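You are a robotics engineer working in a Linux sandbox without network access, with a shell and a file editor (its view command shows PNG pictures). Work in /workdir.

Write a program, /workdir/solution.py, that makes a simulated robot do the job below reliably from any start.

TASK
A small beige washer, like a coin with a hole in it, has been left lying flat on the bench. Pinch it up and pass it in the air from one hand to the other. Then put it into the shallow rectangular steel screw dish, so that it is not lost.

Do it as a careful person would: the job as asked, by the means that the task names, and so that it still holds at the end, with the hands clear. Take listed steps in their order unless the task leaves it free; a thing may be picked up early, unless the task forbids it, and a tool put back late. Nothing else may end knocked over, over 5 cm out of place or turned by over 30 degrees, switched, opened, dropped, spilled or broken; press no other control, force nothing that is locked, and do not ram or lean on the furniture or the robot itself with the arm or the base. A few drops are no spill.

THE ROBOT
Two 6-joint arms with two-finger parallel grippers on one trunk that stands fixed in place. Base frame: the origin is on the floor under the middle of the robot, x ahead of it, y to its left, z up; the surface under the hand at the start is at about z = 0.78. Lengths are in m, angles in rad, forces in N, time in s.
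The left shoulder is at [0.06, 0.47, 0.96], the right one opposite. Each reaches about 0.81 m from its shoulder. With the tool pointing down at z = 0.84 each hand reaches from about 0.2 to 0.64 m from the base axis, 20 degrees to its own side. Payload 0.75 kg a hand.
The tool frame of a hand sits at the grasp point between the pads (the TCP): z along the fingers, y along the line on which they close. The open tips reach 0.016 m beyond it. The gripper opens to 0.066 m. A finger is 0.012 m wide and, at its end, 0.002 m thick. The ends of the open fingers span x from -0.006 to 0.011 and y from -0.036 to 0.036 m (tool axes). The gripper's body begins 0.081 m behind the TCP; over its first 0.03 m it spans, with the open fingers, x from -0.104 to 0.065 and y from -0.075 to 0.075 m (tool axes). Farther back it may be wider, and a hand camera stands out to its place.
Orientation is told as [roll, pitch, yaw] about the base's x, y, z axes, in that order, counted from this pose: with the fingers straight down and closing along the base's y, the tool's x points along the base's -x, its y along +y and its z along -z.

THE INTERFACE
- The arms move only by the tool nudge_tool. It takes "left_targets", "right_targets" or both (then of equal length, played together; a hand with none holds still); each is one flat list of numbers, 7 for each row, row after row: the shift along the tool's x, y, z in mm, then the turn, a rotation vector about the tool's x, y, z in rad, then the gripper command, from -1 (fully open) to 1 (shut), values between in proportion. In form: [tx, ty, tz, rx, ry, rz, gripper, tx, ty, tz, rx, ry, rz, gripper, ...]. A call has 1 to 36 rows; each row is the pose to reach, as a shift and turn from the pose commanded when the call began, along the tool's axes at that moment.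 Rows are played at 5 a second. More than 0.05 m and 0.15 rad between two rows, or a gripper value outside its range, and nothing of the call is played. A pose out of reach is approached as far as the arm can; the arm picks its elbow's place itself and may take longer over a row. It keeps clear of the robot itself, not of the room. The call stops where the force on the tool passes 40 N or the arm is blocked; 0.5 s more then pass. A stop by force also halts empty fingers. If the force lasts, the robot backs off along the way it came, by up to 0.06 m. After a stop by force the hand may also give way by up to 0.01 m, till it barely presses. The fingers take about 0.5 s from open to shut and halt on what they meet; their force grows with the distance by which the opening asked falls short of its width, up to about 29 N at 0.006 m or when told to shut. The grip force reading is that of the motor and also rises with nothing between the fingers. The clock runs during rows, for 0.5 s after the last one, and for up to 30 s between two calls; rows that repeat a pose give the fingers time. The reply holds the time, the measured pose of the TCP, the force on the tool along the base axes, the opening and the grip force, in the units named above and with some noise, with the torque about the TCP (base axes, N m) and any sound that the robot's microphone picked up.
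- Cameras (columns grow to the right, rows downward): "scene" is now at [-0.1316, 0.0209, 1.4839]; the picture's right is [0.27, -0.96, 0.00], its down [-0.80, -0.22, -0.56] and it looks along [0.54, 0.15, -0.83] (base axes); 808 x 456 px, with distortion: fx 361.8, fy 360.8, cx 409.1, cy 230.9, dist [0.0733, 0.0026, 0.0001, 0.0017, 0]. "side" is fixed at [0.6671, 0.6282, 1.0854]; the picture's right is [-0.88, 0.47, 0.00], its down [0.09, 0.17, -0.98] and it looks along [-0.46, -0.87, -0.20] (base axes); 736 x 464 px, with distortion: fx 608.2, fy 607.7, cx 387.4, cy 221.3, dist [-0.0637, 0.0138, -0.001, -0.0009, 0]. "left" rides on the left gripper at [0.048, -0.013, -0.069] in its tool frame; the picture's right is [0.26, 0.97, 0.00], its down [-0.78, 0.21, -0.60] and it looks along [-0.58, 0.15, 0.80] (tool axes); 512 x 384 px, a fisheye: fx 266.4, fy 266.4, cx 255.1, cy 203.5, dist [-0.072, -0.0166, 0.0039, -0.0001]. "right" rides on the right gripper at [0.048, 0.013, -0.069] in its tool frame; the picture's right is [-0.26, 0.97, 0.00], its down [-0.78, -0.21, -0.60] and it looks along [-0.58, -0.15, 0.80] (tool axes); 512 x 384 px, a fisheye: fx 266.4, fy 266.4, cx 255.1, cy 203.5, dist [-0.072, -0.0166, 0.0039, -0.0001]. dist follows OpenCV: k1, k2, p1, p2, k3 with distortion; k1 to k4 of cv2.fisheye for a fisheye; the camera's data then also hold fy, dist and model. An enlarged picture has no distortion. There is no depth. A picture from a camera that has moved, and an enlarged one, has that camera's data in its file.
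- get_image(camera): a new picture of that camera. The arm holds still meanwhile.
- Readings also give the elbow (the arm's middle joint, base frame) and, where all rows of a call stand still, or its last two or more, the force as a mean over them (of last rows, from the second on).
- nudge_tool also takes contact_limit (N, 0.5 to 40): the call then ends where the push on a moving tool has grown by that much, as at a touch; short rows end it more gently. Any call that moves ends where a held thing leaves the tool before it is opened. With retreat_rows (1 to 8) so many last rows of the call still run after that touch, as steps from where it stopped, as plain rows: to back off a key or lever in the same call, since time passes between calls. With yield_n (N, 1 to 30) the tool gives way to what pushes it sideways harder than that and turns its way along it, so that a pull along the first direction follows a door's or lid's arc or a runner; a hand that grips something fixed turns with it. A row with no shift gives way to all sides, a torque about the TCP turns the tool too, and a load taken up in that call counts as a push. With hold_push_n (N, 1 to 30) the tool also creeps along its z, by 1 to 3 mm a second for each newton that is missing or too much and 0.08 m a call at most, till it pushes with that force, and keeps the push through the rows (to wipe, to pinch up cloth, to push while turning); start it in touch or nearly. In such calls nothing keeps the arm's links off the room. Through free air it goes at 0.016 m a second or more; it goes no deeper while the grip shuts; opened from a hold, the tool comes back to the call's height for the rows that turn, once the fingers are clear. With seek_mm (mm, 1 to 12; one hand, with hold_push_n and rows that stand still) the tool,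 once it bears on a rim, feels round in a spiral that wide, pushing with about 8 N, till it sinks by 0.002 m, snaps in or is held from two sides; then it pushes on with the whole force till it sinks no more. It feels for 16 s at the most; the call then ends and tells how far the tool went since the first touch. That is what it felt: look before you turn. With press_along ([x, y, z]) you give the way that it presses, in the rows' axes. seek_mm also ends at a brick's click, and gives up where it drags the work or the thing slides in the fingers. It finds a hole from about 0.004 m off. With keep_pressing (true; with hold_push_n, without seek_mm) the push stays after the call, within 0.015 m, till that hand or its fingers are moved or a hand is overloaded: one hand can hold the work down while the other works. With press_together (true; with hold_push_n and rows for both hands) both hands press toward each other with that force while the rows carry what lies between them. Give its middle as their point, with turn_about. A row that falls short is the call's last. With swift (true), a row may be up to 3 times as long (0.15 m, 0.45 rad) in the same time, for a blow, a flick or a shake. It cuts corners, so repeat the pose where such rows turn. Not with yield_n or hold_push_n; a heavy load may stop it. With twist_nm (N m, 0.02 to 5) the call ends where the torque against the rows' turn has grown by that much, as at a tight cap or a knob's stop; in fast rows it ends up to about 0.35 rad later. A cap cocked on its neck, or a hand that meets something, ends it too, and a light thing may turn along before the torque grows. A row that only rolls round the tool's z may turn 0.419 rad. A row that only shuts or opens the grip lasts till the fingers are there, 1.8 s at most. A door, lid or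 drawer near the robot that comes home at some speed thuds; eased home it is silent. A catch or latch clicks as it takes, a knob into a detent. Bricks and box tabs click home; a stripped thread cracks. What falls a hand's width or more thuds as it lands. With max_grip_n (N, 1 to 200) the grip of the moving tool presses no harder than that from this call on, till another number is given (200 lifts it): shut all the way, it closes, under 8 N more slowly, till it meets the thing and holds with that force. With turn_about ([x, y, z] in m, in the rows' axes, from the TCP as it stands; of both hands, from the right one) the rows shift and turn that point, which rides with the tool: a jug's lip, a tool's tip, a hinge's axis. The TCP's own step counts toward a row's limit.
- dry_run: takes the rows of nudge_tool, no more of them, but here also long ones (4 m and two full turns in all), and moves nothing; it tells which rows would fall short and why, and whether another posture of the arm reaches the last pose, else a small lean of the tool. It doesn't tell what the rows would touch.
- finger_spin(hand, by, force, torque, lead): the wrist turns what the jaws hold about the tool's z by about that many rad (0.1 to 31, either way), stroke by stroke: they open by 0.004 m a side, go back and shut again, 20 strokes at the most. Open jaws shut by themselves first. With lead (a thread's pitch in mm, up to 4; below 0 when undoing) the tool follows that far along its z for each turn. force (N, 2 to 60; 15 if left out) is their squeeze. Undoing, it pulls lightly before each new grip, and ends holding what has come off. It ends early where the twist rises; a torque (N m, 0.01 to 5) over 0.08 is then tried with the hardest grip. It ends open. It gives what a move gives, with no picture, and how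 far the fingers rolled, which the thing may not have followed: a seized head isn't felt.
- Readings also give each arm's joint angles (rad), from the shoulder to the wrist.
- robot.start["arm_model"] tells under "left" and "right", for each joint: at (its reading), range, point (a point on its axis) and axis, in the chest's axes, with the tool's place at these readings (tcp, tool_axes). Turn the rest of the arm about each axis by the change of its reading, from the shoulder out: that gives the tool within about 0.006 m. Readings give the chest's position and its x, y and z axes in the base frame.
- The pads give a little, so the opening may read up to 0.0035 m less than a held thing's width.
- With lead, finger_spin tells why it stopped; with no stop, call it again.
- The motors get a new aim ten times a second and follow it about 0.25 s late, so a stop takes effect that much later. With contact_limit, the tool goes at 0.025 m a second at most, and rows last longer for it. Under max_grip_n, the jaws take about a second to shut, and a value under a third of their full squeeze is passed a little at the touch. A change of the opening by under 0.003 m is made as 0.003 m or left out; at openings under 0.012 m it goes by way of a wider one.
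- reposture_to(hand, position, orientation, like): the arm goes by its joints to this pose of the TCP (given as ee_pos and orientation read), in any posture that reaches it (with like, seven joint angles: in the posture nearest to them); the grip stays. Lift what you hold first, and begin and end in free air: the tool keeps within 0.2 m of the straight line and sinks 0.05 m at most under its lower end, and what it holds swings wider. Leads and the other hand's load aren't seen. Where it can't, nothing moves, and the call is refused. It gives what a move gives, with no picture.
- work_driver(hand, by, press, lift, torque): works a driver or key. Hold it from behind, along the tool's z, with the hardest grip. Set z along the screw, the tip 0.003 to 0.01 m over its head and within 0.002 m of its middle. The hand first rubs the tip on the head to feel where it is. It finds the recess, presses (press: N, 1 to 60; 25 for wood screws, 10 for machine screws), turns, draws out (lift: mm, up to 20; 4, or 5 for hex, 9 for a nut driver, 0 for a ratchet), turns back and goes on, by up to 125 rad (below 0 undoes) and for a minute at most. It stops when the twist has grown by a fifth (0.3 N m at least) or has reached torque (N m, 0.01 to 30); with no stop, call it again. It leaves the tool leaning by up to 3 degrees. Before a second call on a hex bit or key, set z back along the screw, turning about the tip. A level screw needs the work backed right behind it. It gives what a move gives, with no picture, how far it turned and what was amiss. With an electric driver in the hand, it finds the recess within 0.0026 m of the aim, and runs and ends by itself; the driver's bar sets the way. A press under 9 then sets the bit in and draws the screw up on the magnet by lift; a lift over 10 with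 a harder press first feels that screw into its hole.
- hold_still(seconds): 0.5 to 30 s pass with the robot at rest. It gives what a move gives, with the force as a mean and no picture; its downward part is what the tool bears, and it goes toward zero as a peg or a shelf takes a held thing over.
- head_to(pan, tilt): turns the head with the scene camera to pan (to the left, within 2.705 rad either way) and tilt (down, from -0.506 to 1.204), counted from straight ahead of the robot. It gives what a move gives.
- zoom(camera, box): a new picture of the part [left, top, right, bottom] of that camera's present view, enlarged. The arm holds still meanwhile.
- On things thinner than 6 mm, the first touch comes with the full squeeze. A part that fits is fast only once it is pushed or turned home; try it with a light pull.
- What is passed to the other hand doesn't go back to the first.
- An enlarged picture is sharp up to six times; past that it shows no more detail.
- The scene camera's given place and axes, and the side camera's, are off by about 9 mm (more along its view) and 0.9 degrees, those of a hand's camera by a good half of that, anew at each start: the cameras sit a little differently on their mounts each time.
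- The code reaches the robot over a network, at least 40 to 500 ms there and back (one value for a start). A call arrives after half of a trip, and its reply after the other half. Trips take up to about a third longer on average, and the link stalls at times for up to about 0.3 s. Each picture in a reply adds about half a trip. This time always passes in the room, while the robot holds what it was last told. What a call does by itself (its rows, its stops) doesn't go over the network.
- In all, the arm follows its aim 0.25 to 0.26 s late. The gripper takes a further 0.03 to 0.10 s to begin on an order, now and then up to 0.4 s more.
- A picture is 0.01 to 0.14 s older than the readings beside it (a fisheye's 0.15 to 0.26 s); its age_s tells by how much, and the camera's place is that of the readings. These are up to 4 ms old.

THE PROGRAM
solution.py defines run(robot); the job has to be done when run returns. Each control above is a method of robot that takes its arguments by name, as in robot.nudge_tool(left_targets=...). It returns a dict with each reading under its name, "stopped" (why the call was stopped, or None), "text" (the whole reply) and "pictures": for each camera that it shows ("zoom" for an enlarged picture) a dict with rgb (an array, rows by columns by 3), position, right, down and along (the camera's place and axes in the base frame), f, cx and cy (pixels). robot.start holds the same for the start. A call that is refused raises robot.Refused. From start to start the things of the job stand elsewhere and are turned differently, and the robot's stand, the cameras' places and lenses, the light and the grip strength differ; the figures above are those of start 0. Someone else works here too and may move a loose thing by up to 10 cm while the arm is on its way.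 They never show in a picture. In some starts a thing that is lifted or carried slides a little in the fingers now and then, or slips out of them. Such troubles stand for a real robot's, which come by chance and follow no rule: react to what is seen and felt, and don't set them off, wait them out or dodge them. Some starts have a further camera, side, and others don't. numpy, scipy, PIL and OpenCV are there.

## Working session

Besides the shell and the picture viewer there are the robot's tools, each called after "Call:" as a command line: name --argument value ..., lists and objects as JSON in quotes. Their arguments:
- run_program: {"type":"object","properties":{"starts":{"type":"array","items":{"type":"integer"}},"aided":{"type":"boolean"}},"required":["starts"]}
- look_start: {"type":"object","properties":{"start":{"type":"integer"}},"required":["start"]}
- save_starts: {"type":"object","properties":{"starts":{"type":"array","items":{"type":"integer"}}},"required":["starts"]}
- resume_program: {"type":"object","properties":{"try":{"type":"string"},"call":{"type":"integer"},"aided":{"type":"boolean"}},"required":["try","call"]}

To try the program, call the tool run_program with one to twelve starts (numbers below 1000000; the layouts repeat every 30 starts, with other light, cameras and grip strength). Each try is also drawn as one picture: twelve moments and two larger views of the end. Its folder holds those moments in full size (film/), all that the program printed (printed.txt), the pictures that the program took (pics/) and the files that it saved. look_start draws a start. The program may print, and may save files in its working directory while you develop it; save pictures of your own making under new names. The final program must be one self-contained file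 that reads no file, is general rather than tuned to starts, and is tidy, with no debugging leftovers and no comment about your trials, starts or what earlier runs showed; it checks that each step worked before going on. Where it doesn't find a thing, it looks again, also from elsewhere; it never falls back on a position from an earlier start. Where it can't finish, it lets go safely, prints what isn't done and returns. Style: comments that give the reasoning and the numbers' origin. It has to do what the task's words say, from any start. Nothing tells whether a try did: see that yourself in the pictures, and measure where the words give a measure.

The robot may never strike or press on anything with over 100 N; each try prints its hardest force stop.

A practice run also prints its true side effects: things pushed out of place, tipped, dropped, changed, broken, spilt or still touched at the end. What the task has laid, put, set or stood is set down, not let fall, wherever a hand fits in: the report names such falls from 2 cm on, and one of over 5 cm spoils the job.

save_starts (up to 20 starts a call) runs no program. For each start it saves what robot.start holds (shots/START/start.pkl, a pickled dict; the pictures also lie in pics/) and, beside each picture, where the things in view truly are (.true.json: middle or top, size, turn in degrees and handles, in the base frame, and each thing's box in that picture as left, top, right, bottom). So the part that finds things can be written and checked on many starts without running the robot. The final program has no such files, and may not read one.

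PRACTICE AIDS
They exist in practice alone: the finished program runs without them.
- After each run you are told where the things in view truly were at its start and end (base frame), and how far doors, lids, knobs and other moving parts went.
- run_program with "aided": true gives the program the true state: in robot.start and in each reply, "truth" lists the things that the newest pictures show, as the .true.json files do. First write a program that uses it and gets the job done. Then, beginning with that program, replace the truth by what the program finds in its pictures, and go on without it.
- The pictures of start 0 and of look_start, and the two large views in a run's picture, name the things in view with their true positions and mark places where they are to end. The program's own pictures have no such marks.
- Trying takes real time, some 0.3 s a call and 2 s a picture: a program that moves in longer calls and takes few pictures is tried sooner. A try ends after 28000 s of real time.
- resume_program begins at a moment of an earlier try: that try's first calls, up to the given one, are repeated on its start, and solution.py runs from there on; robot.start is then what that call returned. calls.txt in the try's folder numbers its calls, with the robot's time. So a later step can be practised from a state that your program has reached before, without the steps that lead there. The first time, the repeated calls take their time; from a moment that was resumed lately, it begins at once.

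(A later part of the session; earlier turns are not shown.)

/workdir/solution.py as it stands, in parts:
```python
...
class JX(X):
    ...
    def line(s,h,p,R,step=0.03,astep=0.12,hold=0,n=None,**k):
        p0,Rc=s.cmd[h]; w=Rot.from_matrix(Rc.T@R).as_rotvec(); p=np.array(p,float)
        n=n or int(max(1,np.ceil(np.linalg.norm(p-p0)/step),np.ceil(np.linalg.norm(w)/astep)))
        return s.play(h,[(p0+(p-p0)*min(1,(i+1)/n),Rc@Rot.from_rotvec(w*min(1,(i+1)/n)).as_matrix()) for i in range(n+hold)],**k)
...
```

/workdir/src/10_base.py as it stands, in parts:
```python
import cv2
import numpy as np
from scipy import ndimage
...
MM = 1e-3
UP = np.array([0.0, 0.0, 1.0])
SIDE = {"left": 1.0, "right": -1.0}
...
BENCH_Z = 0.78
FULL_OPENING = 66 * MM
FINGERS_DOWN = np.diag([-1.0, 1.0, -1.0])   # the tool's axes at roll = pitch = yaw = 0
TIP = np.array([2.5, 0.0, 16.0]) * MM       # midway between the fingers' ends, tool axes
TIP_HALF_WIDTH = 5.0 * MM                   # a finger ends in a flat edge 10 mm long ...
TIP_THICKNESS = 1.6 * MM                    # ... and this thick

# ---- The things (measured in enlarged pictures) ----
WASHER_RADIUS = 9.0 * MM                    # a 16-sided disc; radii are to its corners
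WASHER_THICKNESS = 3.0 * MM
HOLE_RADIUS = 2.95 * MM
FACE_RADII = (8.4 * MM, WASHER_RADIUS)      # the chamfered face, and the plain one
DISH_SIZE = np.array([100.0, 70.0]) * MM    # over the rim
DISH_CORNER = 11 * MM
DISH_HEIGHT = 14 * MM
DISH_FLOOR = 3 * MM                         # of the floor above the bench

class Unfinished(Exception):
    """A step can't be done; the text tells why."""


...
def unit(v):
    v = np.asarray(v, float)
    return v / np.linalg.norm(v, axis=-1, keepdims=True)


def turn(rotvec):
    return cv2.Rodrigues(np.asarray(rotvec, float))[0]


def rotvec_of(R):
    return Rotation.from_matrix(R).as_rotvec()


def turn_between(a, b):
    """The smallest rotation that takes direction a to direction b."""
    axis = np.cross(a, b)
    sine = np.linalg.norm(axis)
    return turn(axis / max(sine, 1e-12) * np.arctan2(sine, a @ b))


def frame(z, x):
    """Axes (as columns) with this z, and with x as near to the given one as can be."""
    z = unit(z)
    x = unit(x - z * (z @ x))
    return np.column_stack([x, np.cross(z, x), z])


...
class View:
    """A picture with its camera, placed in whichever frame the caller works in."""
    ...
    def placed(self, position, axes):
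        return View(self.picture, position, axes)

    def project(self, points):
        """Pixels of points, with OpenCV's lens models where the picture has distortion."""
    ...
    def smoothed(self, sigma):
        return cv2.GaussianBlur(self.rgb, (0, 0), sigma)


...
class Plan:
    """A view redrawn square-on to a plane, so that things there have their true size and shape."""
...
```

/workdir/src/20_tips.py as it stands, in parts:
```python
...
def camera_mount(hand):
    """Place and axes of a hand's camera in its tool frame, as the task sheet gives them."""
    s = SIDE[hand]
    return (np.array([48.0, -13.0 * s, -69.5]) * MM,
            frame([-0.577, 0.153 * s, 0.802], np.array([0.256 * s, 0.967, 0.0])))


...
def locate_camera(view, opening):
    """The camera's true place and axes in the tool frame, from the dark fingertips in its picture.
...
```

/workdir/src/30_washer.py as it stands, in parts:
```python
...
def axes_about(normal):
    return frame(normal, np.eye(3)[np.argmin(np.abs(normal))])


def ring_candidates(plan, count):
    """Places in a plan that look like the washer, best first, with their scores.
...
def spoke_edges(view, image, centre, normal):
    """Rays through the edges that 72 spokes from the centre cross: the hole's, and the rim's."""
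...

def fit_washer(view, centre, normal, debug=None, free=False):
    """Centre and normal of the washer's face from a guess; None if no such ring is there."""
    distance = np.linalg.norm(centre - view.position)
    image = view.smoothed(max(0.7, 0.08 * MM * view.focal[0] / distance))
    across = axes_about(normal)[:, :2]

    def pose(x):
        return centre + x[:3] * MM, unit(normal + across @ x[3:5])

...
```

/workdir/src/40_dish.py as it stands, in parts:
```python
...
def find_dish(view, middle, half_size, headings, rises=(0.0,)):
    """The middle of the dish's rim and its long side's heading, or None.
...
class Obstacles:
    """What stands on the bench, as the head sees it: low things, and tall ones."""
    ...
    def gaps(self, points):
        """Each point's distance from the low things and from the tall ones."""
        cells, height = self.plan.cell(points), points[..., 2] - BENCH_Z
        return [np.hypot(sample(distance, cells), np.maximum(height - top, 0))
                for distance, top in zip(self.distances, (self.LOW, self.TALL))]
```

View /workdir/v/a.png

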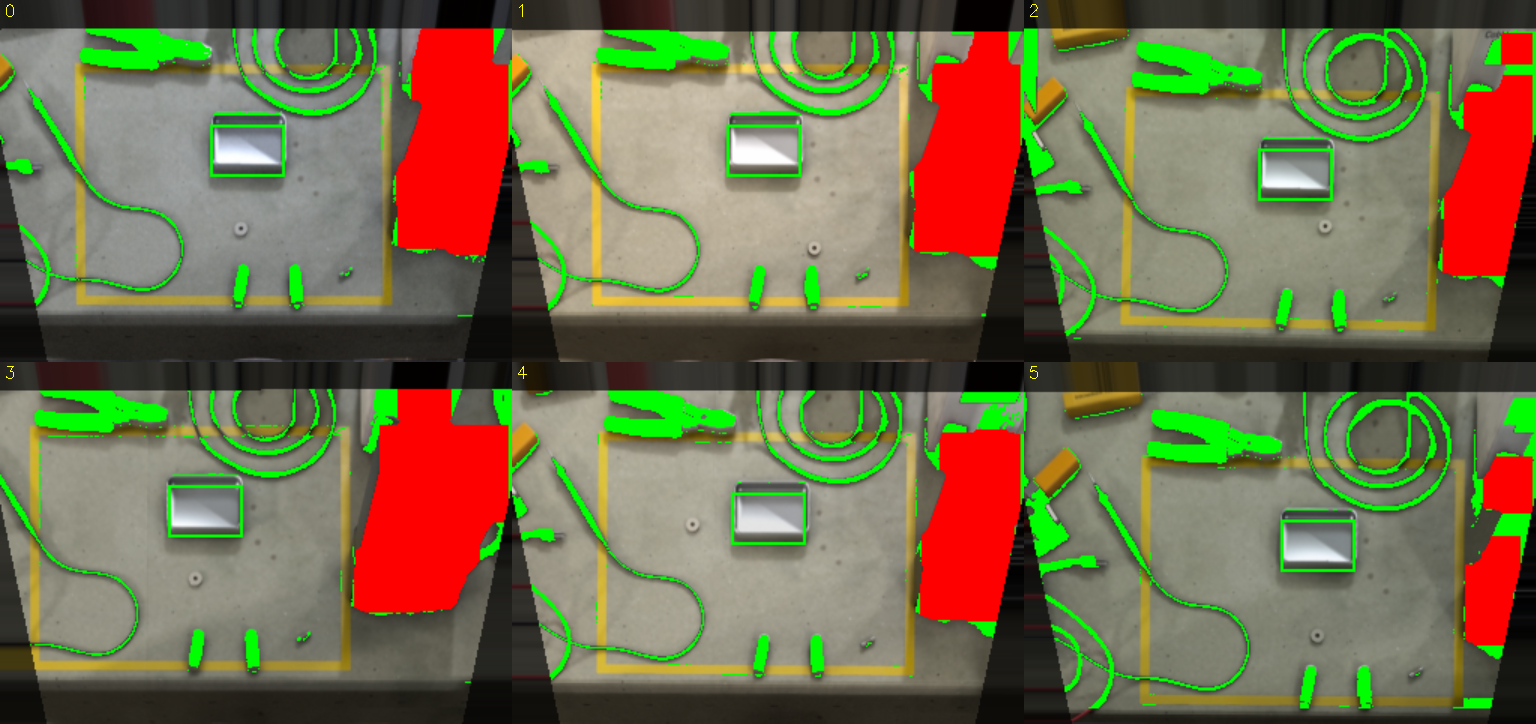

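```bash
cd /workdir; python3 - <<'E'
s=open('src/10_base.py').read()
a=s.index('# ---- The things'); b=s.index('DISH_SIZE')
s=s[:a]+'''# ---- The things (measured in enlarged pictures) ----
WASHER_RADIUS = 9.0 * MM
WASHER_THICKNESS = 3.0 * MM
HOLE_RADIUS = 2.88 * MM
RIM_CIRCLES = np.array([[8.23, 0.0], [8.885, 0.65]]) * MM   # the chamfer's edges: radius, depth
'''+s[b:]
s=s.replace('''

class Unfinished''','''
# The part of the bench that either hand can reach.
SEARCH_MIDDLE = np.array([0.45, 0.0, BENCH_Z])
SEARCH_HALF_SIZE = np.array([0.24, 0.34])


class Unfinished''')
open('src/10_base.py','w').write(s)

s=open('src/30_washer.py').read()
i=s.index('def fit_washer')
s=s[:i]+'''def fit_washer(view, centre, normal):
    """Centre and normal of the washer's face from a guess; None if no such ring is there.

    The ring's size tells its distance to about 0.3 mm, its ellipse the normal to 0.5 degrees.
    """
    distance = np.linalg.norm(centre - view.position)
    image = view.smoothed(max(0.7, 0.08 * MM * view.focal[0] / distance))
    across = axes_about(normal)[:, :2]

    def pose(x):
        return centre + x[:3] * MM, unit(normal + across @ x[3:])

    def off_circle(x, rays, radius, depth):
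        c, n = pose(x)
        c = c - view.position - depth * n
        reach = np.linalg.norm(rays * (c @ n / (rays @ n))[:, None] - c, axis=1)
        # Reckoned at the guess's distance, or a nearer ring would always fit better.
        return (reach - radius) * distance / np.linalg.norm(c)

    def misfits(x):
        outer = np.array([off_circle(x, rim, *circle) for circle in RIM_CIRCLES])
        return (off_circle(x, hole, HOLE_RADIUS, 0.0),
                np.take_along_axis(outer, np.abs(outer).argmin(0)[None], 0)[0])

    # The hole's strong edge comes first; it then tells the chamfer's two faint ones apart.
    x = np.zeros(5)
    for hole_slack, rim_slack, lean in ((0.3, 100, 0.012), (0.05, 100, 0.012), (0.05, 0.15, 0.06), (0.05, 0.08, 0.06)):
        hole, rim = spoke_edges(view, image, *pose(x))
        if min(len(hole), len(rim)) < 20:
            return None

        def residuals(x):
            on_hole, on_rim = misfits(x)
            return np.r_[on_hole / (hole_slack * MM), on_rim / (rim_slack * MM), x[3:] / lean]

        x = least_squares(residuals, x, loss="cauchy", x_scale="jac").x
    on_hole, on_rim = (np.sum(np.abs(misfit) < 0.12 * MM) for misfit in misfits(x))
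    dbg('   fit', on_hole, on_rim, x)  #dbg
    return pose(x) if on_hole >= 45 and on_rim >= 50 else None
'''
open('src/30_washer.py','w').write(s)
E
cat > src/50_hand.py <<'E'

# --------------------------------------------------------------------------
# One arm with its fingers and camera
# --------------------------------------------------------------------------

WAIST, SHOULDER, ELBOW, ROLL, PITCH, SPIN = range(6)


def zoom(robot, camera, view, points):
    """An enlarged picture of the part of a view that holds these points."""
    pixels = view.project(np.asarray(points))
    box = np.clip(np.r_[pixels.min(0), pixels.max(0)], 0, np.tile(view.size, 2)).astype(int)
    if min(box[2:] - box[:2]) < 16:
        raise Setback("what was to be looked at is out of the camera's view")
    return robot.zoom(camera=camera, box=box.tolist())["pictures"]["zoom"]


def square_about(view, point, half_size):
    """Corners of a square round a point, facing the camera."""
    corners = np.array([[1, 1, 0], [1, -1, 0], [-1, 1, 0], [-1, -1, 0]]) * half_size
    return point + corners @ frame(point - view.position, view.axes[:, 0]).T


class Hand:
    """Moves one arm joint by joint, since that is where its friction sits."""

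    TURNING = [0, 1, 3, 4, 5, 6]   # of the seven angles read, the third is fixed
    # Where each joint comes to rest, less its aim, after turning down and after turning up
    # (rad, measured). The shoulder's 45 mrad are 25 mm at the tool.
    LAG = np.array([[3, 33, 11, 6, 7, 4], [-3, -12, -4, -6, -7, -4]]) * 1e-3

    def __init__(self, robot, readings, name):
        self.robot, self.readings, self.name = robot, readings, name
        model = robot.start["arm_model"][name]
        chest = np.array(robot.start["chest axes"]).T
        origin = np.array(robot.start["chest position"])
        self.zero = np.array(model["at"])[self.TURNING]
        self.limits = np.array(model["range"])[self.TURNING].T
        self.pivots = np.array(model["point"])[self.TURNING] @ chest.T + origin
        self.hinges = unit(np.array(model["axis"])[self.TURNING] @ chest.T)
        tool = chest @ np.array(model["tool_axes"]).T
        self.tcp, self.tool = chest @ model["tcp"] + origin, frame(tool[:, 2], tool[:, 0])
        self.wrist = (self.pivots[PITCH] - self.tcp) @ self.tool
        self.aim = self.zero.copy()
        self.lag = self.LAG.copy()
        self.grip = -1.0
        self.skew = np.eye(3)   # the tool's true axes in those that are read
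        self.mount = None       # the camera's place and axes in the tool frame, once measured

    # ---- Kinematics ----

    def forward(self, q, point=(0, 0, 0)):
        """A point of the tool, the tool's axes and their Jacobian, and the joints' places."""
        R, shift, hinges, pivots = np.eye(3), np.zeros(3), [], []
        for hinge, pivot, angle in zip(self.hinges, self.pivots, q - self.zero):
            hinges.append(R @ hinge)
            pivots.append(R @ pivot + shift)
            R = R @ turn(hinge * angle)
            shift = pivots[-1] - R @ pivot
        axes = R @ self.tool
        place = R @ self.tcp + shift + axes @ point
        return place, axes, np.vstack([np.cross(hinges, place - pivots).T, np.transpose(hinges)]), pivots

    def posture(self, position, axes):
        """Joint angles for a tool pose, elbow up and wrist bent the usual way; None if out of reach."""
        wrist, axes = position + axes @ self.wrist, axes @ self.skew.T
        wrist = position + axes @ self.wrist
        q = self.zero.copy()
        for _ in range(60):
            place, now, jacobian, _ = self.forward(q, self.wrist)
            error = np.r_[wrist - place, rotvec_of(axes @ now.T)]
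            if np.abs(error).max() < 1e-6:
                break
            q += np.clip(np.linalg.solve(jacobian.T @ jacobian + 1e-6 * np.eye(6), jacobian.T @ error), -0.4, 0.4)
        else:
            return None
        if np.sin(q[PITCH]) < 0:
            q[ROLL:] = q[ROLL] + np.pi, -q[PITCH], q[SPIN] + np.pi
        q = (q + np.pi) % (2 * np.pi) - np.pi
        return q if self.leeway(q) > 0.05 else None

    def leeway(self, q):
        return min(np.min(q - self.limits[0]), np.min(self.limits[1] - q))

    def stretch(self, position, axes):
        """The wrist's distance from the shoulder; the straight arm spans 0.606 m."""
        return np.linalg.norm(position + axes @ self.wrist - self.pivots[SHOULDER], axis=-1)

    # ---- Readings ----

    @property
    def opening(self):
        return self.readings[self.name + "_opening"]

    def read_pose(self):
        orientation = Rotation.from_euler("xyz", self.readings[self.name + "_orientation"])
        return np.array(self.readings[self.name + "_ee_pos"]), orientation.as_matrix() @ FINGERS_DOWN

    def pose(self):
        position, axes = self.read_pose()
        return position, axes @ self.skew

    def joints(self):
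        """The joint angles; they are read in steps of 1.5 mrad, so the TCP's reading refines them."""
        q = np.array(self.readings[self.name + "_joint angles"])[self.TURNING]
        place, _, jacobian, _ = self.forward(q)
        return q + np.linalg.pinv(jacobian[:3], 0.02) @ (self.read_pose()[0] - place)

    # ---- Moving ----

    def play(self, corners, pace=25 * MM, pause=1):
        """Takes the joints' aim along straight stretches through these corners."""
        aims = [self.aim]
        for corner in corners:
            start = aims[-1]
            motion = np.abs([self.forward(q)[2] @ (corner - start) for q in (start, (start + corner) / 2, corner)])
            # A row may be 50 mm and 0.15 rad long.
            steps = int(max(np.linalg.norm(motion[:, :3], axis=1).max() / pace,
                            np.linalg.norm(motion[:, 3:], axis=1).max() / 0.12)) + 1
            aims += list(np.linspace(start, corner, steps + 1)[1:])
        aims = aims[1:] + aims[-1:] * pause
        for first in range(0, len(aims), 36):
            position, axes = self.forward(self.aim)[:2]
            rows = [np.r_[(p - position) @ axes / MM, rotvec_of(axes.T @ R), self.grip]
                    for p, R, _, _ in map(self.forward, aims[first:first + 36])]
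            reply = self.robot.nudge_tool(**{self.name + "_targets": np.ravel(rows).tolist()})
            self.readings.update(reply)
            self.aim = aims[first + len(rows) - 1]
            if reply["stopped"] or np.abs(self.joints() - self.aim).max() > 0.15:
                dbg('STOP', reply['text'], self.joints() - self.aim)  #dbg
                self.retake_aim()
                raise Setback(f"the {self.name} arm was stopped: {reply['stopped'] or 'it fell short'}")

    def retake_aim(self):
        """After a stop the aim is unknown; a move to a given pose, a little higher, sets it anew."""
        self.aim = self.joints() - 0.06 * np.eye(6)[SHOULDER]
        position, axes = self.forward(self.aim)[:2]
        orientation = Rotation.from_matrix(axes @ FINGERS_DOWN).as_euler("xyz")
        try:
            self.readings.update(self.robot.reposture_to(
                hand=self.name, position=position.tolist(), orientation=orientation.tolist(),
                like=np.insert(self.aim, 2, 0.0).tolist()))
        except self.robot.Refused:
            self.aim = self.joints() - self.lag.mean(0)

    def move(self, goal, via=(), joints=range(6), rising=None, pace=25 * MM):
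        """Brings joints to rest at the goal, aiming past it by their lag. The others keep their aim."""
        if rising is None:
            rising = goal > (via[-1] if len(via) else self.joints())
        side, chosen = rising.astype(int), np.isin(range(6), joints)
        if not len(via):
            chosen &= np.abs(goal - self.joints()) > 0.002
        start = via[-1] if len(via) else self.aim
        aim = np.where(chosen, goal - self.lag[side, range(6)], self.aim)
        self.play([*via, aim], pace)
        # The lag changes with the posture; a joint that has slid some way tells its present one.
        slid = np.abs(aim - start) > np.abs(self.LAG[0] - self.LAG[1]) + 0.008
        seen = np.clip(self.joints() - aim, self.LAG[side, range(6)] - 0.015, self.LAG[side, range(6)] + 0.015)
        self.lag[side, range(6)] += 0.7 * (seen - self.lag[side, range(6)]) * slid
        dbg('  move', self.name, 'err mrad', (self.joints() - goal) * 1e3 * chosen, 'tip', (self.forward(self.joints(), TIP)[0] - self.forward(goal, TIP)[0]) * 1e3, 'F', self.readings[self.name + '_wrist_force'])  #dbg

    def trim(self, goal, joints, rising):
        """A small correction. A joint at rest sticks and then jumps by 10 mrad, so it takes a run-up."""
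        run_up = np.abs(self.LAG[0] - self.LAG[1]) + 0.02
        back = goal - self.lag[rising.astype(int), range(6)] - np.where(rising, run_up, -run_up)
        back = np.where(np.isin(range(6), joints), back, self.aim)
        self.move(goal, [back, back], joints, rising)

    def steered(self, point, target, joints):
        """The posture in which a tool point is at the target, by turning three joints only."""
        q = self.joints()
        for _ in range(3):
            place, _, jacobian, _ = self.forward(q, self.skew @ point)
            q[joints] += np.linalg.solve(jacobian[:3, joints], target - place)
        return q

    def set_opening(self, width):
        self.grip = 1 - 2 * width / FULL_OPENING
        self.play([], pause=3)

    def holds_washer(self):
        """Shut on the 18 mm washer, the pads give by up to 3.5 mm; shut on nothing, they read 0."""
        return self.grip == 1 and 12 * MM < self.opening < 20 * MM

    # ---- Looking ----

    def measure_mount(self):
        """Finds the camera's true place from the fingertips. They need something light behind them."""
        nominal = View(self.robot.start["pictures"][self.name], *camera_mount(self.name))
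        picture = zoom(self.robot, self.name, nominal, square_about(nominal, TIP, self.opening / 2 + 22 * MM))
        mount = locate_camera(nominal.placed(*camera_mount(self.name)).__class__(picture, *camera_mount(self.name)), self.opening)
        dbg(' mount', self.name, None if mount is None else (mount[0] - nominal.position) * 1e3)  #dbg
        self.mount = mount or self.mount
        return mount is not None

    def camera(self):
        """The camera's place and axes in the base frame, such that it sees the fingertips truly."""
        (position, axes), (place, facing) = self.pose(), self.mount
        return position + axes @ place, axes @ facing

    def look(self):
        return View(self.robot.get_image(camera=self.name)["pictures"][self.name], *self.camera())

    def look_closely(self, point, half_size):
        whole = View(self.robot.start["pictures"][self.name], *self.camera())
        return View(zoom(self.robot, self.name, whole, square_about(whole, point, half_size)), *self.camera())

    def measure_washer(self, centre, normal, doubt):
        """Centre and normal of the washer's face, if it is within `doubt` of where it's expected."""
        view = self.look_closely(centre, WASHER_RADIUS + 3 * MM + doubt)
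        plan = Plan(view, centre, axes_about(normal), WASHER_RADIUS + 3 * MM + 1.5 * doubt, 0.5 * MM)
        for guess, score in ring_candidates(plan, 2):
            found = fit_washer(view, guess, normal)
            dbg('   cand', score, (guess - centre) * 1e3, found and ((found[0] - self.pose()[0]) @ self.pose()[1] * 1e3, np.degrees(found[1] @ self.pose()[1])))  #dbg
            if found:
                return found
        return None
E
python3 - <<'E'
s=open('/workdir/src/50_hand.py').read()
s=s.replace("""        wrist, axes = position + axes @ self.wrist, axes @ self.skew.T
""","""        axes = axes @ self.skew.T
""").replace("locate_camera(nominal.placed(*camera_mount(self.name)).__class__(picture, *camera_mount(self.name)), self.opening)","locate_camera(View(picture, *camera_mount(self.name)), self.opening)")
open('/workdir/src/50_hand.py','w').write(s)
s=open('/workdir/src/10_base.py').read()
s=s.replace('''class Unfinished(Exception):
    """A step can't be done; the text tells why."""''','''class Setback(Exception):
    """A step didn't work; the text tells why."""''')
open('/workdir/src/10_base.py','w').write(s)
E
cat > t_kin.py <<'E'
import pickle,time
def dbg(*a): pass
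for f in ('10_base','20_tips','30_washer','40_dish','50_hand'): exec(open(f'src/{f}.py').read())
np.set_printoptions(linewidth=220,suppress=True,precision=3)
class R: start=pickle.load(open('shots/3/start.pkl','rb'))
H={h:Hand(R,dict(R.start),h) for h in SIDE}
for h in H.values(): print(h.name,h.wrist,h.pivots[1],h.zero,h.joints(),h.hinges.round(2).tolist())
t=time.time()
for z in (0.91,0.95,1.0):
  for P in ([0.36,0.0,z],[0.36,0.05,z],[0.42,0.03,z]):
    P=np.array(P)
    for h,s in (('left',1),('right',-1)):
        out=[]
        for a in range(0,360,45):
            A=frame([0,-s,0],np.array([np.cos(np.radians(a)),0,np.sin(np.radians(a))])); q=H[h].posture(P-A@TIP,A)
            if a==90: print(P,h,q,H[h].stretch(P-A@TIP,A),end=' ')
            out.append(np.nan if q is None else q[5])
        print(np.round(out,1))
print(time.time()-t)
E
python3 t_kin.py
```

```text
left [-0.   0.  -0.2] [0.06 0.47 0.96] [0.937 0.445 1.213 0.    1.497 0.934] [ 0.937  0.445  1.214 -0.     1.497  0.934] [[0.0, 0.0, -1.0], [0.81, 0.59, 0.0], [0.81, 0.59, 0.0], [-0.59, 0.8, 0.09], [0.81, 0.59, -0.0], [0.01, -0.01, 1.0]]
right [-0.   0.  -0.2] [ 0.06 -0.47  0.96] [ 0.886  0.181  1.443 -0.001  1.53   0.885] [ 0.886  0.181  1.443 -0.002  1.532  0.885] [[0.0, 0.0, 1.0], [-0.77, 0.63, 0.0], [-0.77, 0.63, 0.0], [0.63, 0.77, -0.05], [-0.77, 0.63, -0.0], [-0.01, -0.01, -1.0]]
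[0.36 0.   0.91] left [0.703 0.662 1.91  2.192 1.215 0.453] 0.39656602542089037 [ 2.   1.2  0.5 -0.3 -1.1 -1.9 -2.7  2.8]
[0.36 0.   0.91] right [0.703 0.662 1.91  2.191 1.216 0.453] 0.39659051033090253 [ 2.   1.2  0.5 -0.3 -1.1 -1.9 -2.7  2.8]
[0.36 0.05 0.91] left [0.598 0.611 2.038 2.112 1.302 0.417] 0.3665073859518154 [ 2.   1.2  0.4 -0.4 -1.1 -1.9 -2.7  2.8]
[0.36 0.05 0.91] right [0.793 0.726 1.758 2.247 1.121 0.496] 0.43034131086724564 [ 2.1  1.3  0.5 -0.3 -1.1 -1.8 -2.6  2.9]
[0.42 0.03 0.91] left [0.557 0.72  1.773 2.032 1.246 0.571] 0.4271537615535478 [ 2.1  1.4  0.6 -0.2 -1.  -1.8  nan  2.9]
[0.42 0.03 0.91] right [0.668 0.793 1.605 2.098 1.139 0.624] 0.46153798534985646 [ 2.2  1.4  0.6 -0.2 -0.9 -1.7  nan  3. ]
[0.36 0.   0.95] left [0.703 0.554 1.925 2.161 1.162 0.536] 0.39325976688637143 [ 2.1  1.3  0.5 -0.2 -1.  -1.8 -2.6  2.9]
[0.36 0.   0.95] right [0.703 0.554 1.925 2.16  1.162 0.536] 0.39327438569072 [ 2.1  1.3  0.5 -0.2 -1.  -1.8 -2.6  2.9]
[0.36 0.05 0.95] left [0.598 0.494 2.053 2.085 1.251 0.509] 0.362927397272008 [ 2.1  1.3  0.5 -0.3 -1.1 -1.8 -2.6  2.9]
[0.36 0.05 0.95] right [0.793 0.626 1.772 2.212 1.069 0.572] 0.4272872024702201 [ 2.1  1.4  0.6 -0.2 -1.  -1.8 -2.6  2.9]
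[0.42 0.03 0.95] left [0.557 0.619 1.787 2.004 1.208 0.654] 0.42408603813701073 [ 2.2  1.4  0.7 -0.1 -0.9 -1.7  nan  nan]
[0.42 0.03 0.95] right [0.668 0.699 1.62  2.064 1.1   0.701] 0.458691640949224 [ 2.3  1.5  0.7 -0.1 -0.9 -1.6  nan  nan]
[0.36 0.   1.  ] left [0.703 0.43  1.918 2.108 1.092 0.658] 0.39482785352387995 [ 2.2  1.4  0.7 -0.1 -0.9 -1.7  nan  nan]
[0.36 0.   1.  ] right [0.703 0.431 1.918 2.108 1.093 0.658] 0.3948298739777331 [ 2.2  1.4  0.7 -0.1 -0.9 -1.7  nan  nan]
[0.36 0.05 1.  ] left [0.598 0.36  2.046 2.039 1.184 0.641] 0.3646259526657217 [ 2.2  1.4  0.6 -0.1 -0.9 -1.7  nan  nan]
[0.36 0.05 1.  ] right [0.793 0.513 1.765 2.154 1.    0.687] 0.42871930250419826 [ 2.3  1.5  0.7 -0.1 -0.9 -1.7  nan  nan]
[0.42 0.03 1.  ] left [0.557 0.505 1.78  1.959 1.16  0.774] 0.42554054731540836 [ 2.3  1.6  0.8 -0.  -0.8 -1.6  nan  nan]
[0.42 0.03 1.  ] right [0.668 0.593 1.613 2.01  1.049 0.815] 0.4600259866806996 [ 2.4  1.6  0.8  0.  -0.7 -1.5  nan  nan]
0.5809776782989502
```

```bash
cd /workdir; cat > src/60_plan.py <<'E'

# --------------------------------------------------------------------------
# Choosing postures and ways
# --------------------------------------------------------------------------

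def finger_points(opening):
    """Points on the corners of the fingers, which widen by 18 degrees and thicken by 25."""
    return np.array([TIP + [sx * min(TIP_HALF_WIDTH + 0.33 * back, 25 * MM), sy * (opening / 2 + out), -back]
                     for back in np.array([0, 7, 14, 25, 40, 60, 80]) * MM
                     for out in (0, min(TIP_THICKNESS + 0.45 * back, 25 * MM))
                     for sx in (-1, 0, 1) for sy in (-1, 1)])


def body_points(name):
    """Points on the rest of the hand: its camera, its rails, the bracket opposite and the wrist."""
    boxes = [((0, 65), (0, -28 * SIDE[name]), (-100, -55)), ((-30, 30), (-75, 75), (-125, -81)),
             ((-104, 0), (-30, 30), (-140, -81)), ((-35, 35), (-35, 35), (-235, -125))]
    return np.concatenate([np.stack(np.meshgrid(*(np.linspace(*span, 4) for span in box)), -1).reshape(-1, 3)
                           for box in boxes]) * MM


def shortfall(value, wanted, scale):
    return (max(wanted - value, 0.0) / scale) ** 2


def crowding(hand, q, opening, obstacles):
    """A cost for how near the arm comes to things; 0 with room to spare, 10 at about a touch.

    The fingertips are steered by sight and need little room. The rest of the arm is
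    up to 20 mm from where it is read.
    """
    position, axes, _, pivots = hand.forward(q)
    axes = axes @ hand.skew
    fingers, body = (position + points @ axes.T for points in (finger_points(opening), hand.body))
    forearm = np.linspace(pivots[ELBOW], pivots[PITCH], 10)
    (fingers_low, fingers_tall), (body_low, body_tall), (_, forearm_tall) = (
        [gap.min() for gap in obstacles.gaps(points)] for points in (fingers, body, forearm))
    return (shortfall(fingers_low, 9 * MM, 3 * MM)
            + shortfall(min(body_low, body[:, 2].min() - BENCH_Z), 28 * MM, 8 * MM)
            + shortfall(min(fingers_tall, body_tall, forearm_tall - 30 * MM), 45 * MM, 13 * MM))


class Reach:
    """A way to hold the hand down at the bench: turned by yaw, leaning about the closing line."""

    def __init__(self, yaw, lean):
        self.lean = lean
        self.axes = turn(yaw * UP) @ FINGERS_DOWN @ turn([0, lean, 0])
        # A leaning finger stands on a corner, and only the pad next to that reaches the washer.
        side = -1.0 if lean > 0 else 1.0
        inward = 1.2 * MM + (TIP_HALF_WIDTH - 1.2 * MM) * max(0.0, 1 - abs(lean) / np.radians(22))
        # The point of the tool that is to stand on the bench, under the washer's middle.
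        self.foot = TIP + [side * TIP_HALF_WIDTH, 0, 0] - side * inward * turn([0, -lean, 0])[:, 0]

    def position(self, spot, back=0.0):
        """The TCP's place with the foot on the spot, or drawn back from it along the fingers."""
        return spot - self.axes @ (self.foot + [0, 0, back])


def choose_reach(hand, spot, opening, obstacles):
    """The easiest Reach to a spot on the bench, and its cost."""
    best = (np.inf, None)
    for lean in np.radians([0, -5, 5, -10, 10, -15, 15, -20, 20, -25, 25, -30, 30, -35, -40]):
        # With the camera's side up it sees the washer square-on, and tells its tilt less well.
        leaning = (lean / np.radians(12 if lean > 0 else 18)) ** 2
        for yaw in np.radians(np.arange(0, 360, 15)):
            reach = Reach(yaw, lean)
            positions = [reach.position(spot, back) for back in (0, FIRST_LOOK)]
            # Near full stretch the arm is at its softest, and there is no room to correct.
            cost = leaning + shortfall(-max(hand.stretch(p, reach.axes) for p in positions), -0.55, 0.017)
            if cost >= best[0]:
                continue
            postures = [hand.posture(p, reach.axes) for p in positions]
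            if any(q is None for q in postures):
                continue
            for q in postures:
                cost += crowding(hand, q, opening, obstacles) + shortfall(hand.leeway(q), 0.4, 0.2)
            cost += 0.05 * postures[0][SPIN] ** 2
            if cost < best[0]:
                best = (cost, reach)
    return best


def travel(hand, goal, obstacles, pace=25 * MM):
    """Moves to a posture, lifted from the shoulder on the way by as little as keeps it clear."""
    if goal is None:
        raise Setback(f"the {hand.name} arm can't reach where it has to go")
    start, ways = hand.joints(), []
    for lift in (0.0, 0.1, 0.2, 0.35, 0.5):
        via = [q - lift * np.eye(6)[SHOULDER] for q in (start, goal)] if lift else []
        corners = [start, *via, goal]
        path = np.concatenate([np.linspace(a, b, 9)[1:] for a, b in zip(corners, corners[1:])])
        sinking = max(shortfall(hand.forward(q, TIP)[0][2], BENCH_Z + 40 * MM, 10 * MM) for q in path[:-1])
        ways.append((max(crowding(hand, q, hand.opening, obstacles) for q in path) + sinking + lift, via))
    hand.move(goal, min(ways, key=lambda way: way[0])[1], pace=pace)


def choose_meeting(giver, taker, held, held_axes, obstacles):
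    """Where the hands meet: the giver's posture there, and the taker's axes.

    They meet tip to tip along the washer's axis, their closing lines at right angles, so
    that each has two free sides of the rim. `held` and `held_axes` tell where the washer
    is in the giver's tool frame. Lower is better, in case it slips.
    """
    best = (np.inf, None, None)
    for height, y, slant, roll in product((0.14, 0.19, 0.25), (0.0, 0.06, 0.12), (0.0, 0.4), (-1, 1)):
        place = np.array([0.37, y, BENCH_Z + height])
        toward_taker = turn(-slant * UP) @ [0, -SIDE[giver.name], 0]
        aside = np.cross(UP, toward_taker)
        # Both cameras look from above, one from either side.
        giver_axes = frame(toward_taker, UP + roll * aside) @ held_axes.T
        taker_axes = frame(-toward_taker, UP - roll * aside)
        postures = [(giver, giver.posture(place - giver_axes @ held, giver_axes))]
        postures += [(taker, taker.posture(place - taker_axes @ (TIP + [0, 0, back]), taker_axes))
                     for back in (0, STAND_OFF)]
        if any(q is None for _, q in postures):
            continue
        cost = 8 * height + 0.3 * slant + sum(
            crowding(hand, q, TAKING_OPENING, obstacles) + shortfall(hand.leeway(q), 0.4, 0.2)
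            + shortfall(q[PITCH], 0.7, 0.2) for hand, q in postures)
        if cost < best[0]:
            best = (cost, postures[0][1], taker_axes)
            dbg('   meeting', cost, height, y, slant, roll)  #dbg
    return best[1:]
E
cat > src/70_job.py <<'E'

# --------------------------------------------------------------------------
# The job
# --------------------------------------------------------------------------

class Job:
    def __init__(self, robot):
        self.robot = robot
        readings = dict(robot.start)
        self.hands = [Hand(robot, readings, name) for name in SIDE]
        self.obstacles = None
        self.washer = self.dish = self.dish_heading = None

    def park(self, hand):
        """Takes a hand up and aside, out of the head's view and the other hand's way."""
        goal = hand.posture(np.array([0.25, 0.3 * SIDE[hand.name], 1.1]), FINGERS_DOWN)
        if self.obstacles is None:
            position, axes = hand.pose()
            hand.move(goal, [hand.posture(np.r_[position[:2], 1.1], axes)], pace=40 * MM)
        else:
            travel(hand, goal, self.obstacles, pace=40 * MM)

    def survey(self):
        for hand in self.hands:
            self.park(hand)
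        self.robot.head_to(pan=0.0, tilt=0.95)
        whole = View(self.robot.get_image(camera="scene")["pictures"]["scene"])
        corners = SEARCH_MIDDLE + np.array([[1, 1, 0], [1, -1, 0], [-0.8, 0.9, 0], [-0.8, -0.9, 0]]) * np.r_[SEARCH_HALF_SIZE, 0]
        view = View(zoom(self.robot, "scene", whole, corners))
        candidates = ring_candidates(Plan(view, SEARCH_MIDDLE + WASHER_THICKNESS * UP, np.eye(3), SEARCH_HALF_SIZE, MM), 3)
        score, self.dish, self.dish_heading = find_dish(view, SEARCH_MIDDLE + DISH_HEIGHT * UP, 0.28, np.radians(np.arange(0, 180, 6)))
        dbg('survey', candidates, score, self.dish, self.dish_heading)  #dbg
        if candidates[0][1] < 0.13:
            raise Setback("the washer isn't to be seen")
        self.washer = candidates[0][0]
        self.obstacles = Obstacles(view, self.dish, self.dish_heading, self.washer)

    def sight_washer(self, hand, expected, doubt):
        """The middle of the washer's underside. Its face is level, which shows the hand's true tilt."""
        found = hand.measure_washer(expected + WASHER_THICKNESS * UP, UP, doubt)
        if found is None:
            raise Setback("the washer is no longer where it was")
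        position, axes = hand.pose()
        righting = turn_between(found[1], UP)
        hand.skew = hand.skew @ axes.T @ righting @ axes
        return position + righting @ (found[0] - position) - WASHER_THICKNESS * UP

    def pick(self, hand, reach):
        spot = self.washer - WASHER_THICKNESS * UP
        hand.set_opening(PICKING_OPENING)
        travel(hand, hand.posture(reach.position(spot, FIRST_LOOK), reach.axes), self.obstacles)
        hand.measure_mount()
        candidates = ring_candidates(Plan(hand.look(), self.washer, np.eye(3), 0.07, MM), 1)
        dbg('first look', candidates)  #dbg
        if not candidates or candidates[0][1] < 0.12:
            raise Setback("the washer is no longer where it was")
        spot = self.sight_washer(hand, candidates[0][0] - WASHER_THICKNESS * UP, 12 * MM)
        for back in (50 * MM, 25 * MM):
            hand.move(hand.posture(reach.position(spot, back), reach.axes))
            spot = self.sight_washer(hand, spot, 10 * MM)
        for _ in range(4):
            # The last stretch is the shoulder's alone; the wrist makes up for what that misses.
            landing = hand.steered(reach.foot, spot, [SHOULDER, ROLL, PITCH])
            for _ in range(3):
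                if np.abs(landing - hand.joints())[[ROLL, PITCH]].max() < 0.004:
                    break
                hand.trim(landing, [ROLL, PITCH], np.ones(6, bool))
                landing = hand.steered(reach.foot, spot, [SHOULDER, ROLL, PITCH])
            hand.move(landing + 0.012 * np.eye(6)[SHOULDER], joints=[SHOULDER], pace=6 * MM)
            spot = self.sight_washer(hand, spot, 5 * MM)
            position, axes = hand.pose()
            miss = (spot - position - axes @ reach.foot) @ frame(UP, axes[:, 0])
            dbg('landed miss', miss * 1e3, 'roll', np.degrees(axes[2, 1]), 'z', spot[2])  #dbg
            if np.all(np.abs(miss[:2]) < [1.8 * MM, 3.5 * MM]):
                break
            hand.move(hand.joints() - 0.04 * np.eye(6)[SHOULDER], joints=[SHOULDER], pace=10 * MM)
            spot = self.sight_washer(hand, spot, 6 * MM)
        hand.set_opening(0.0)
        dbg('shut', hand.opening, hand.readings[hand.name + '_gripper_force'])  #dbg
        held = (spot + WASHER_THICKNESS * UP - position) @ axes * [1, 0, 1]
        normal = UP @ axes
        hand.move(hand.joints() - 0.1 * np.eye(6)[SHOULDER], joints=[SHOULDER], pace=10 * MM)
        dbg('lifted', hand.opening)  #dbg
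        if not hand.holds_washer():
            raise Setback("the fingers didn't get hold of the washer")
        position, axes = hand.pose()
        found = hand.measure_washer(position + axes @ held, axes @ normal, 4 * MM)
        if found:
            held, normal = (found[0] - position) @ axes, found[1] @ axes
        return held, frame(-normal, np.eye(3)[0])

    def hand_over(self, giver, taker, held, held_axes):
        posture, axes = choose_meeting(giver, taker, held, held_axes, self.obstacles)
        travel(giver, posture, self.obstacles)
        position, giver_axes = giver.pose()
        giver.measure_washer(position + giver_axes @ held, -giver_axes @ held_axes[:, 2], 4 * MM)  #dbg
        normal = giver_axes @ held_axes[:, 2]
        face = position + giver_axes @ held + WASHER_THICKNESS * normal
        travel(taker, taker.posture(face - axes @ (TIP + [0, 0, STAND_OFF]), axes), self.obstacles)
        taker.look(); giver.look(); self.robot.get_image(camera='scene')  #dbg
        taker.measure_washer(face, normal, 30 * MM)
        taker.look_closely(face, 20 * MM)  #dbg

    def run(self):
        self.survey()
        spot = self.washer - WASHER_THICKNESS * UP
        floor = self.dish + (DISH_FLOOR - DISH_HEIGHT) * UP
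        picks = [choose_reach(hand, spot, PICKING_OPENING, self.obstacles) for hand in self.hands]
        places = [choose_reach(hand, floor, PICKING_OPENING, self.obstacles) for hand in self.hands]
        first = int(picks[1][0] + 0.4 * places[0][0] < picks[0][0] + 0.4 * places[1][0])
        dbg('plans', [(c, r and np.degrees(r.lean)) for c, r in picks + places], first)  #dbg
        giver, taker = self.hands[first], self.hands[1 - first]
        taker.set_opening(TAKING_OPENING)
        travel(taker, taker.posture(np.array([0.36, 0.05 * SIDE[taker.name], 0.96]), FINGERS_DOWN), self.obstacles)
        taker.measure_mount()
        self.park(taker)
        held, held_axes = self.pick(giver, picks[first][1])
        self.hand_over(giver, taker, held, held_axes)


def run(robot):
    try:
        Job(robot).run()
    except Setback as setback:
        print("Not done:", setback)
E
python3 - <<'E'
s=open('/workdir/src/10_base.py').read()
s=s.replace("import cv2\n","from itertools import product\n\nimport cv2\n")
s=s.replace('''

class Setback''','''
FIRST_LOOK = 110 * MM       # clear of things even if the head's estimate is 35 mm out
STAND_OFF = 60 * MM         # the same for the hands, each of which may be 20 mm out
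PICKING_OPENING = 31 * MM   # 6.5 mm to spare on either side
TAKING_OPENING = 40 * MM    # passes outside the giving fingers, wherever they are


class Setback''')
open('/workdir/src/10_base.py','w').write(s)
s=open('/workdir/src/50_hand.py').read()
s=s.replace("        self.aim = self.zero.copy()\n","        self.body = body_points(name)\n        self.aim = self.zero.copy()\n")
open('/workdir/src/50_hand.py','w').write(s)
E
cat > dev.py <<'E'

# ---- development wrapper ----
import pickle, traceback, time
_out = []
_rob = [None]
def dbg(*a):
    with np.printoptions(precision=3 if any(isinstance(x,(list,tuple)) for x in a) else 2, suppress=True, linewidth=250, legacy='1.25'):
        _out.append('[%d] ' % len(_rob[0].log) + ' '.join('%.4g' % x if isinstance(x, (float, np.floating)) else str(x) for x in a))
class Logged:
    def __init__(s, r): s.r = r; s.start = r.start; s.Refused = r.Refused; s.log = []
    def __getattr__(s, n):
        def f(**k):
            o = getattr(s.r, n)(**k); s.log.append((n, '', k, o)); return o
        return f
_run = run
def run(robot):
    r = _rob[0] = Logged(robot); t = time.process_time()
    try: _run(r)
    except Exception:
        _out.append(traceback.format_exc()); print(_out[-1][-300:])
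    finally:
        dbg('cpu', time.process_time() - t)
        open('dbg.txt', 'w').write('\n'.join(_out) + '\n'); pickle.dump(r.log, open('log.pkl', 'wb')); pickle.dump(robot.start, open('start.pkl', 'wb'))
E
cat > build.sh <<'E'
#!/bin/bash
# build.sh [final]
cd /workdir
if [ "$1" = final ]; then cat src/[0-9]*.py | grep -v '#dbg$' > solution.py; else cat src/[0-9]*.py dev.py > solution.py; fi
python3 -c "import ast;ast.parse(open('solution.py').read())" && wc -l solution.py
E
chmod +x build.sh; ./build.sh
```

```text
880 solution.py
```

Call:
run_program --starts '[2,3]' --aided true

```text
start 2: the program ran to its end; ended at 46 s after 21 calls; force stops 0; side effects: none; picture: runs/008_start2/film.png
truly, at the start (base frame, m): washer middle [0.379, 0.011, 0.781], turned -48.0 degrees; screw dish top [0.49, 0.0, 0.783], turned -90.0 degrees; fan rotor middle [0.397, -0.26, 0.885], turned to -0.0 degrees (shut 0.0, open 360.0); scorched fuse middle [0.321, -0.13, 0.783], turned -60.0 degrees; battery middle [0.3, -0.062, 0.787], turned 5.0 degrees; fume fan switch middle [0.359, -0.215, 0.802], turned to -12.0 degrees (shut -12.0, open 12.0); fume fan middle [0.4, -0.26, 0.867], turned -90.0 degrees; battery middle [0.3, 0.012, 0.787], turned -10.0 degrees; screw dish middle [0.49, 0.0, 0.787], turned -90.0 degrees; bench power supply switch middle [0.564, -0.224, 0.814], turned to -12.0 degrees (shut -12.0, open 12.0); fume fan plug middle [0.44, -0.403, 0.88], turned 180.0 degrees; black test lead middle [0.349, 0.189, 0.789]; voltage dial middle [0.556, -0.278, 0.813], turned to 0.0 degrees (shut 0.0, open 270.0); fume fan cord middle [0.429, -0.37, 0.802]; soldering iron cord middle [0.623, -0.081, 0.785]; red test lead middle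 [0.317, 0.319, 0.793]
truly, at the end (base frame, m): washer middle [0.379, 0.011, 0.781], turned -48.0 degrees; screw dish top [0.49, 0.0, 0.783], turned -90.0 degrees; battery middle [0.3, 0.012, 0.787], turned -10.0 degrees; battery middle [0.3, -0.062, 0.787], turned 5.0 degrees; screw dish middle [0.49, 0.0, 0.787], turned -90.0 degrees; scorched fuse middle [0.321, -0.13, 0.783], turned -60.0 degrees; black test lead middle [0.349, 0.189, 0.789]; fume fan switch middle [0.359, -0.215, 0.802], turned to -12.0 degrees (shut -12.0, open 12.0); soldering iron cord middle [0.623, -0.081, 0.785]; pliers middle [0.607, 0.135, 0.788], turned -98.0 degrees; black test probe middle [0.511, 0.26, 0.785], turned -148.0 degrees; fume fan middle [0.4, -0.26, 0.867], turned -90.0 degrees; fan rotor middle [0.397, -0.26, 0.885], turned to -0.0 degrees (shut 0.0, open 360.0); fork terminal middle [0.46, 0.292, 0.785], turned -90.0 degrees; black meter plug middle [0.338, 0.358, 0.812], turned -84.0 degrees; red meter plug middle [0.351, 0.359, 0.812], turned -84.0 degrees
truly, parts that move: fan rotor turns from 0 (shut) to 360 (open) degrees: -0 at the start, -0 to -0 on the way, -0 at the end; fume fan switch turns from -12 (shut) to 12 (open) degrees: -12 at the start, -12 to -12 on the way, -12 at the end; bench power supply switch turns from -12 (shut) to 12 (open) degrees: -12 at the start, -12 to -12 on the way, -12 at the end; voltage dial turns from 0 (shut) to 270 (open) degrees: 0 at the start, 0 to 0 on the way, 0 at the end; multimeter dial turns from 0 (shut) to 324 (open) degrees: 0 at the start, 0 to 0 on the way, 0 at the end
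Not done: the washer is no longer where it was

start 3: the program ran to its end; ended at 79 s after 39 calls; force stops 0; side effects: floor washer is still touched; floor washer does not stay where it was left; picture: runs/008_start3/film.png
truly, at the start (base frame, m): washer middle [0.354, -0.065, 0.781], turned 173.0 degrees; screw dish top [0.49, 0.0, 0.783], turned -90.0 degrees; fan rotor middle [0.397, -0.26, 0.885], turned to -0.0 degrees (shut 0.0, open 360.0); battery middle [0.3, 0.012, 0.787], turned -10.0 degrees; black test lead middle [0.349, 0.189, 0.789]; fume fan middle [0.4, -0.26, 0.867], turned -90.0 degrees; fume fan switch middle [0.359, -0.215, 0.802], turned to -12.0 degrees (shut -12.0, open 12.0); scorched fuse middle [0.321, -0.13, 0.783], turned -60.0 degrees; battery middle [0.3, -0.062, 0.787], turned 5.0 degrees; screw dish middle [0.49, 0.0, 0.787], turned -90.0 degrees; red test lead middle [0.317, 0.319, 0.793]; black test probe middle [0.511, 0.26, 0.785], turned -148.0 degrees; fork terminal middle [0.46, 0.292, 0.785], turned -90.0 degrees; fume fan plug middle [0.44, -0.403, 0.88], turned 180.0 degrees; black meter plug middle [0.338, 0.358, 0.812], turned -84.0 degrees; red meter plug middle [0.351, 0.359, 0.812], turned -84.0 degrees
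truly, at the end (base frame, m): washer middle [0.374, 0.121, 0.961], turned 1.0 degrees; screw dish top [0.49, 0.0, 0.783], turned -90.0 degrees; black test lead middle [0.349, 0.189, 0.789]; battery middle [0.3, 0.012, 0.787], turned -10.0 degrees; red test lead middle [0.317, 0.319, 0.793]; black meter plug middle [0.338, 0.358, 0.812], turned -84.0 degrees; red meter plug middle [0.351, 0.359, 0.812], turned -84.0 degrees; fork terminal middle [0.46, 0.292, 0.785], turned -90.0 degrees; black test probe middle [0.511, 0.26, 0.785], turned -148.0 degrees; screw dish middle [0.49, 0.0, 0.787], turned -90.0 degrees; multimeter dial middle [0.381, 0.388, 0.81], turned to 0.0 degrees (shut 0.0, open 324.0); battery middle [0.3, -0.062, 0.787], turned 5.0 degrees; multimeter middle [0.386, 0.389, 0.794], turned -84.0 degrees; red test probe middle [0.391, 0.435, 0.81], turned -91.0 degrees; mains filter board middle [0.503, 0.359, 0.787], turned -148.0 degrees; pliers middle [0.607, 0.135, 0.788], turned -98.0 degrees
truly, parts that move: fan rotor turns from 0 (shut) to 360 (open) degrees: -0 at the start, -0 to -0 on the way, -0 at the end; fume fan switch turns from -12 (shut) to 12 (open) degrees: -12 at the start, -12 to -12 on the way, -12 at the end; multimeter dial turns from 0 (shut) to 324 (open) degrees: 0 at the start, 0 to 0 on the way, 0 at the end; bench power supply switch turns from -12 (shut) to 12 (open) degrees: -12 at the start, -12 to -12 on the way, -12 at the end
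```

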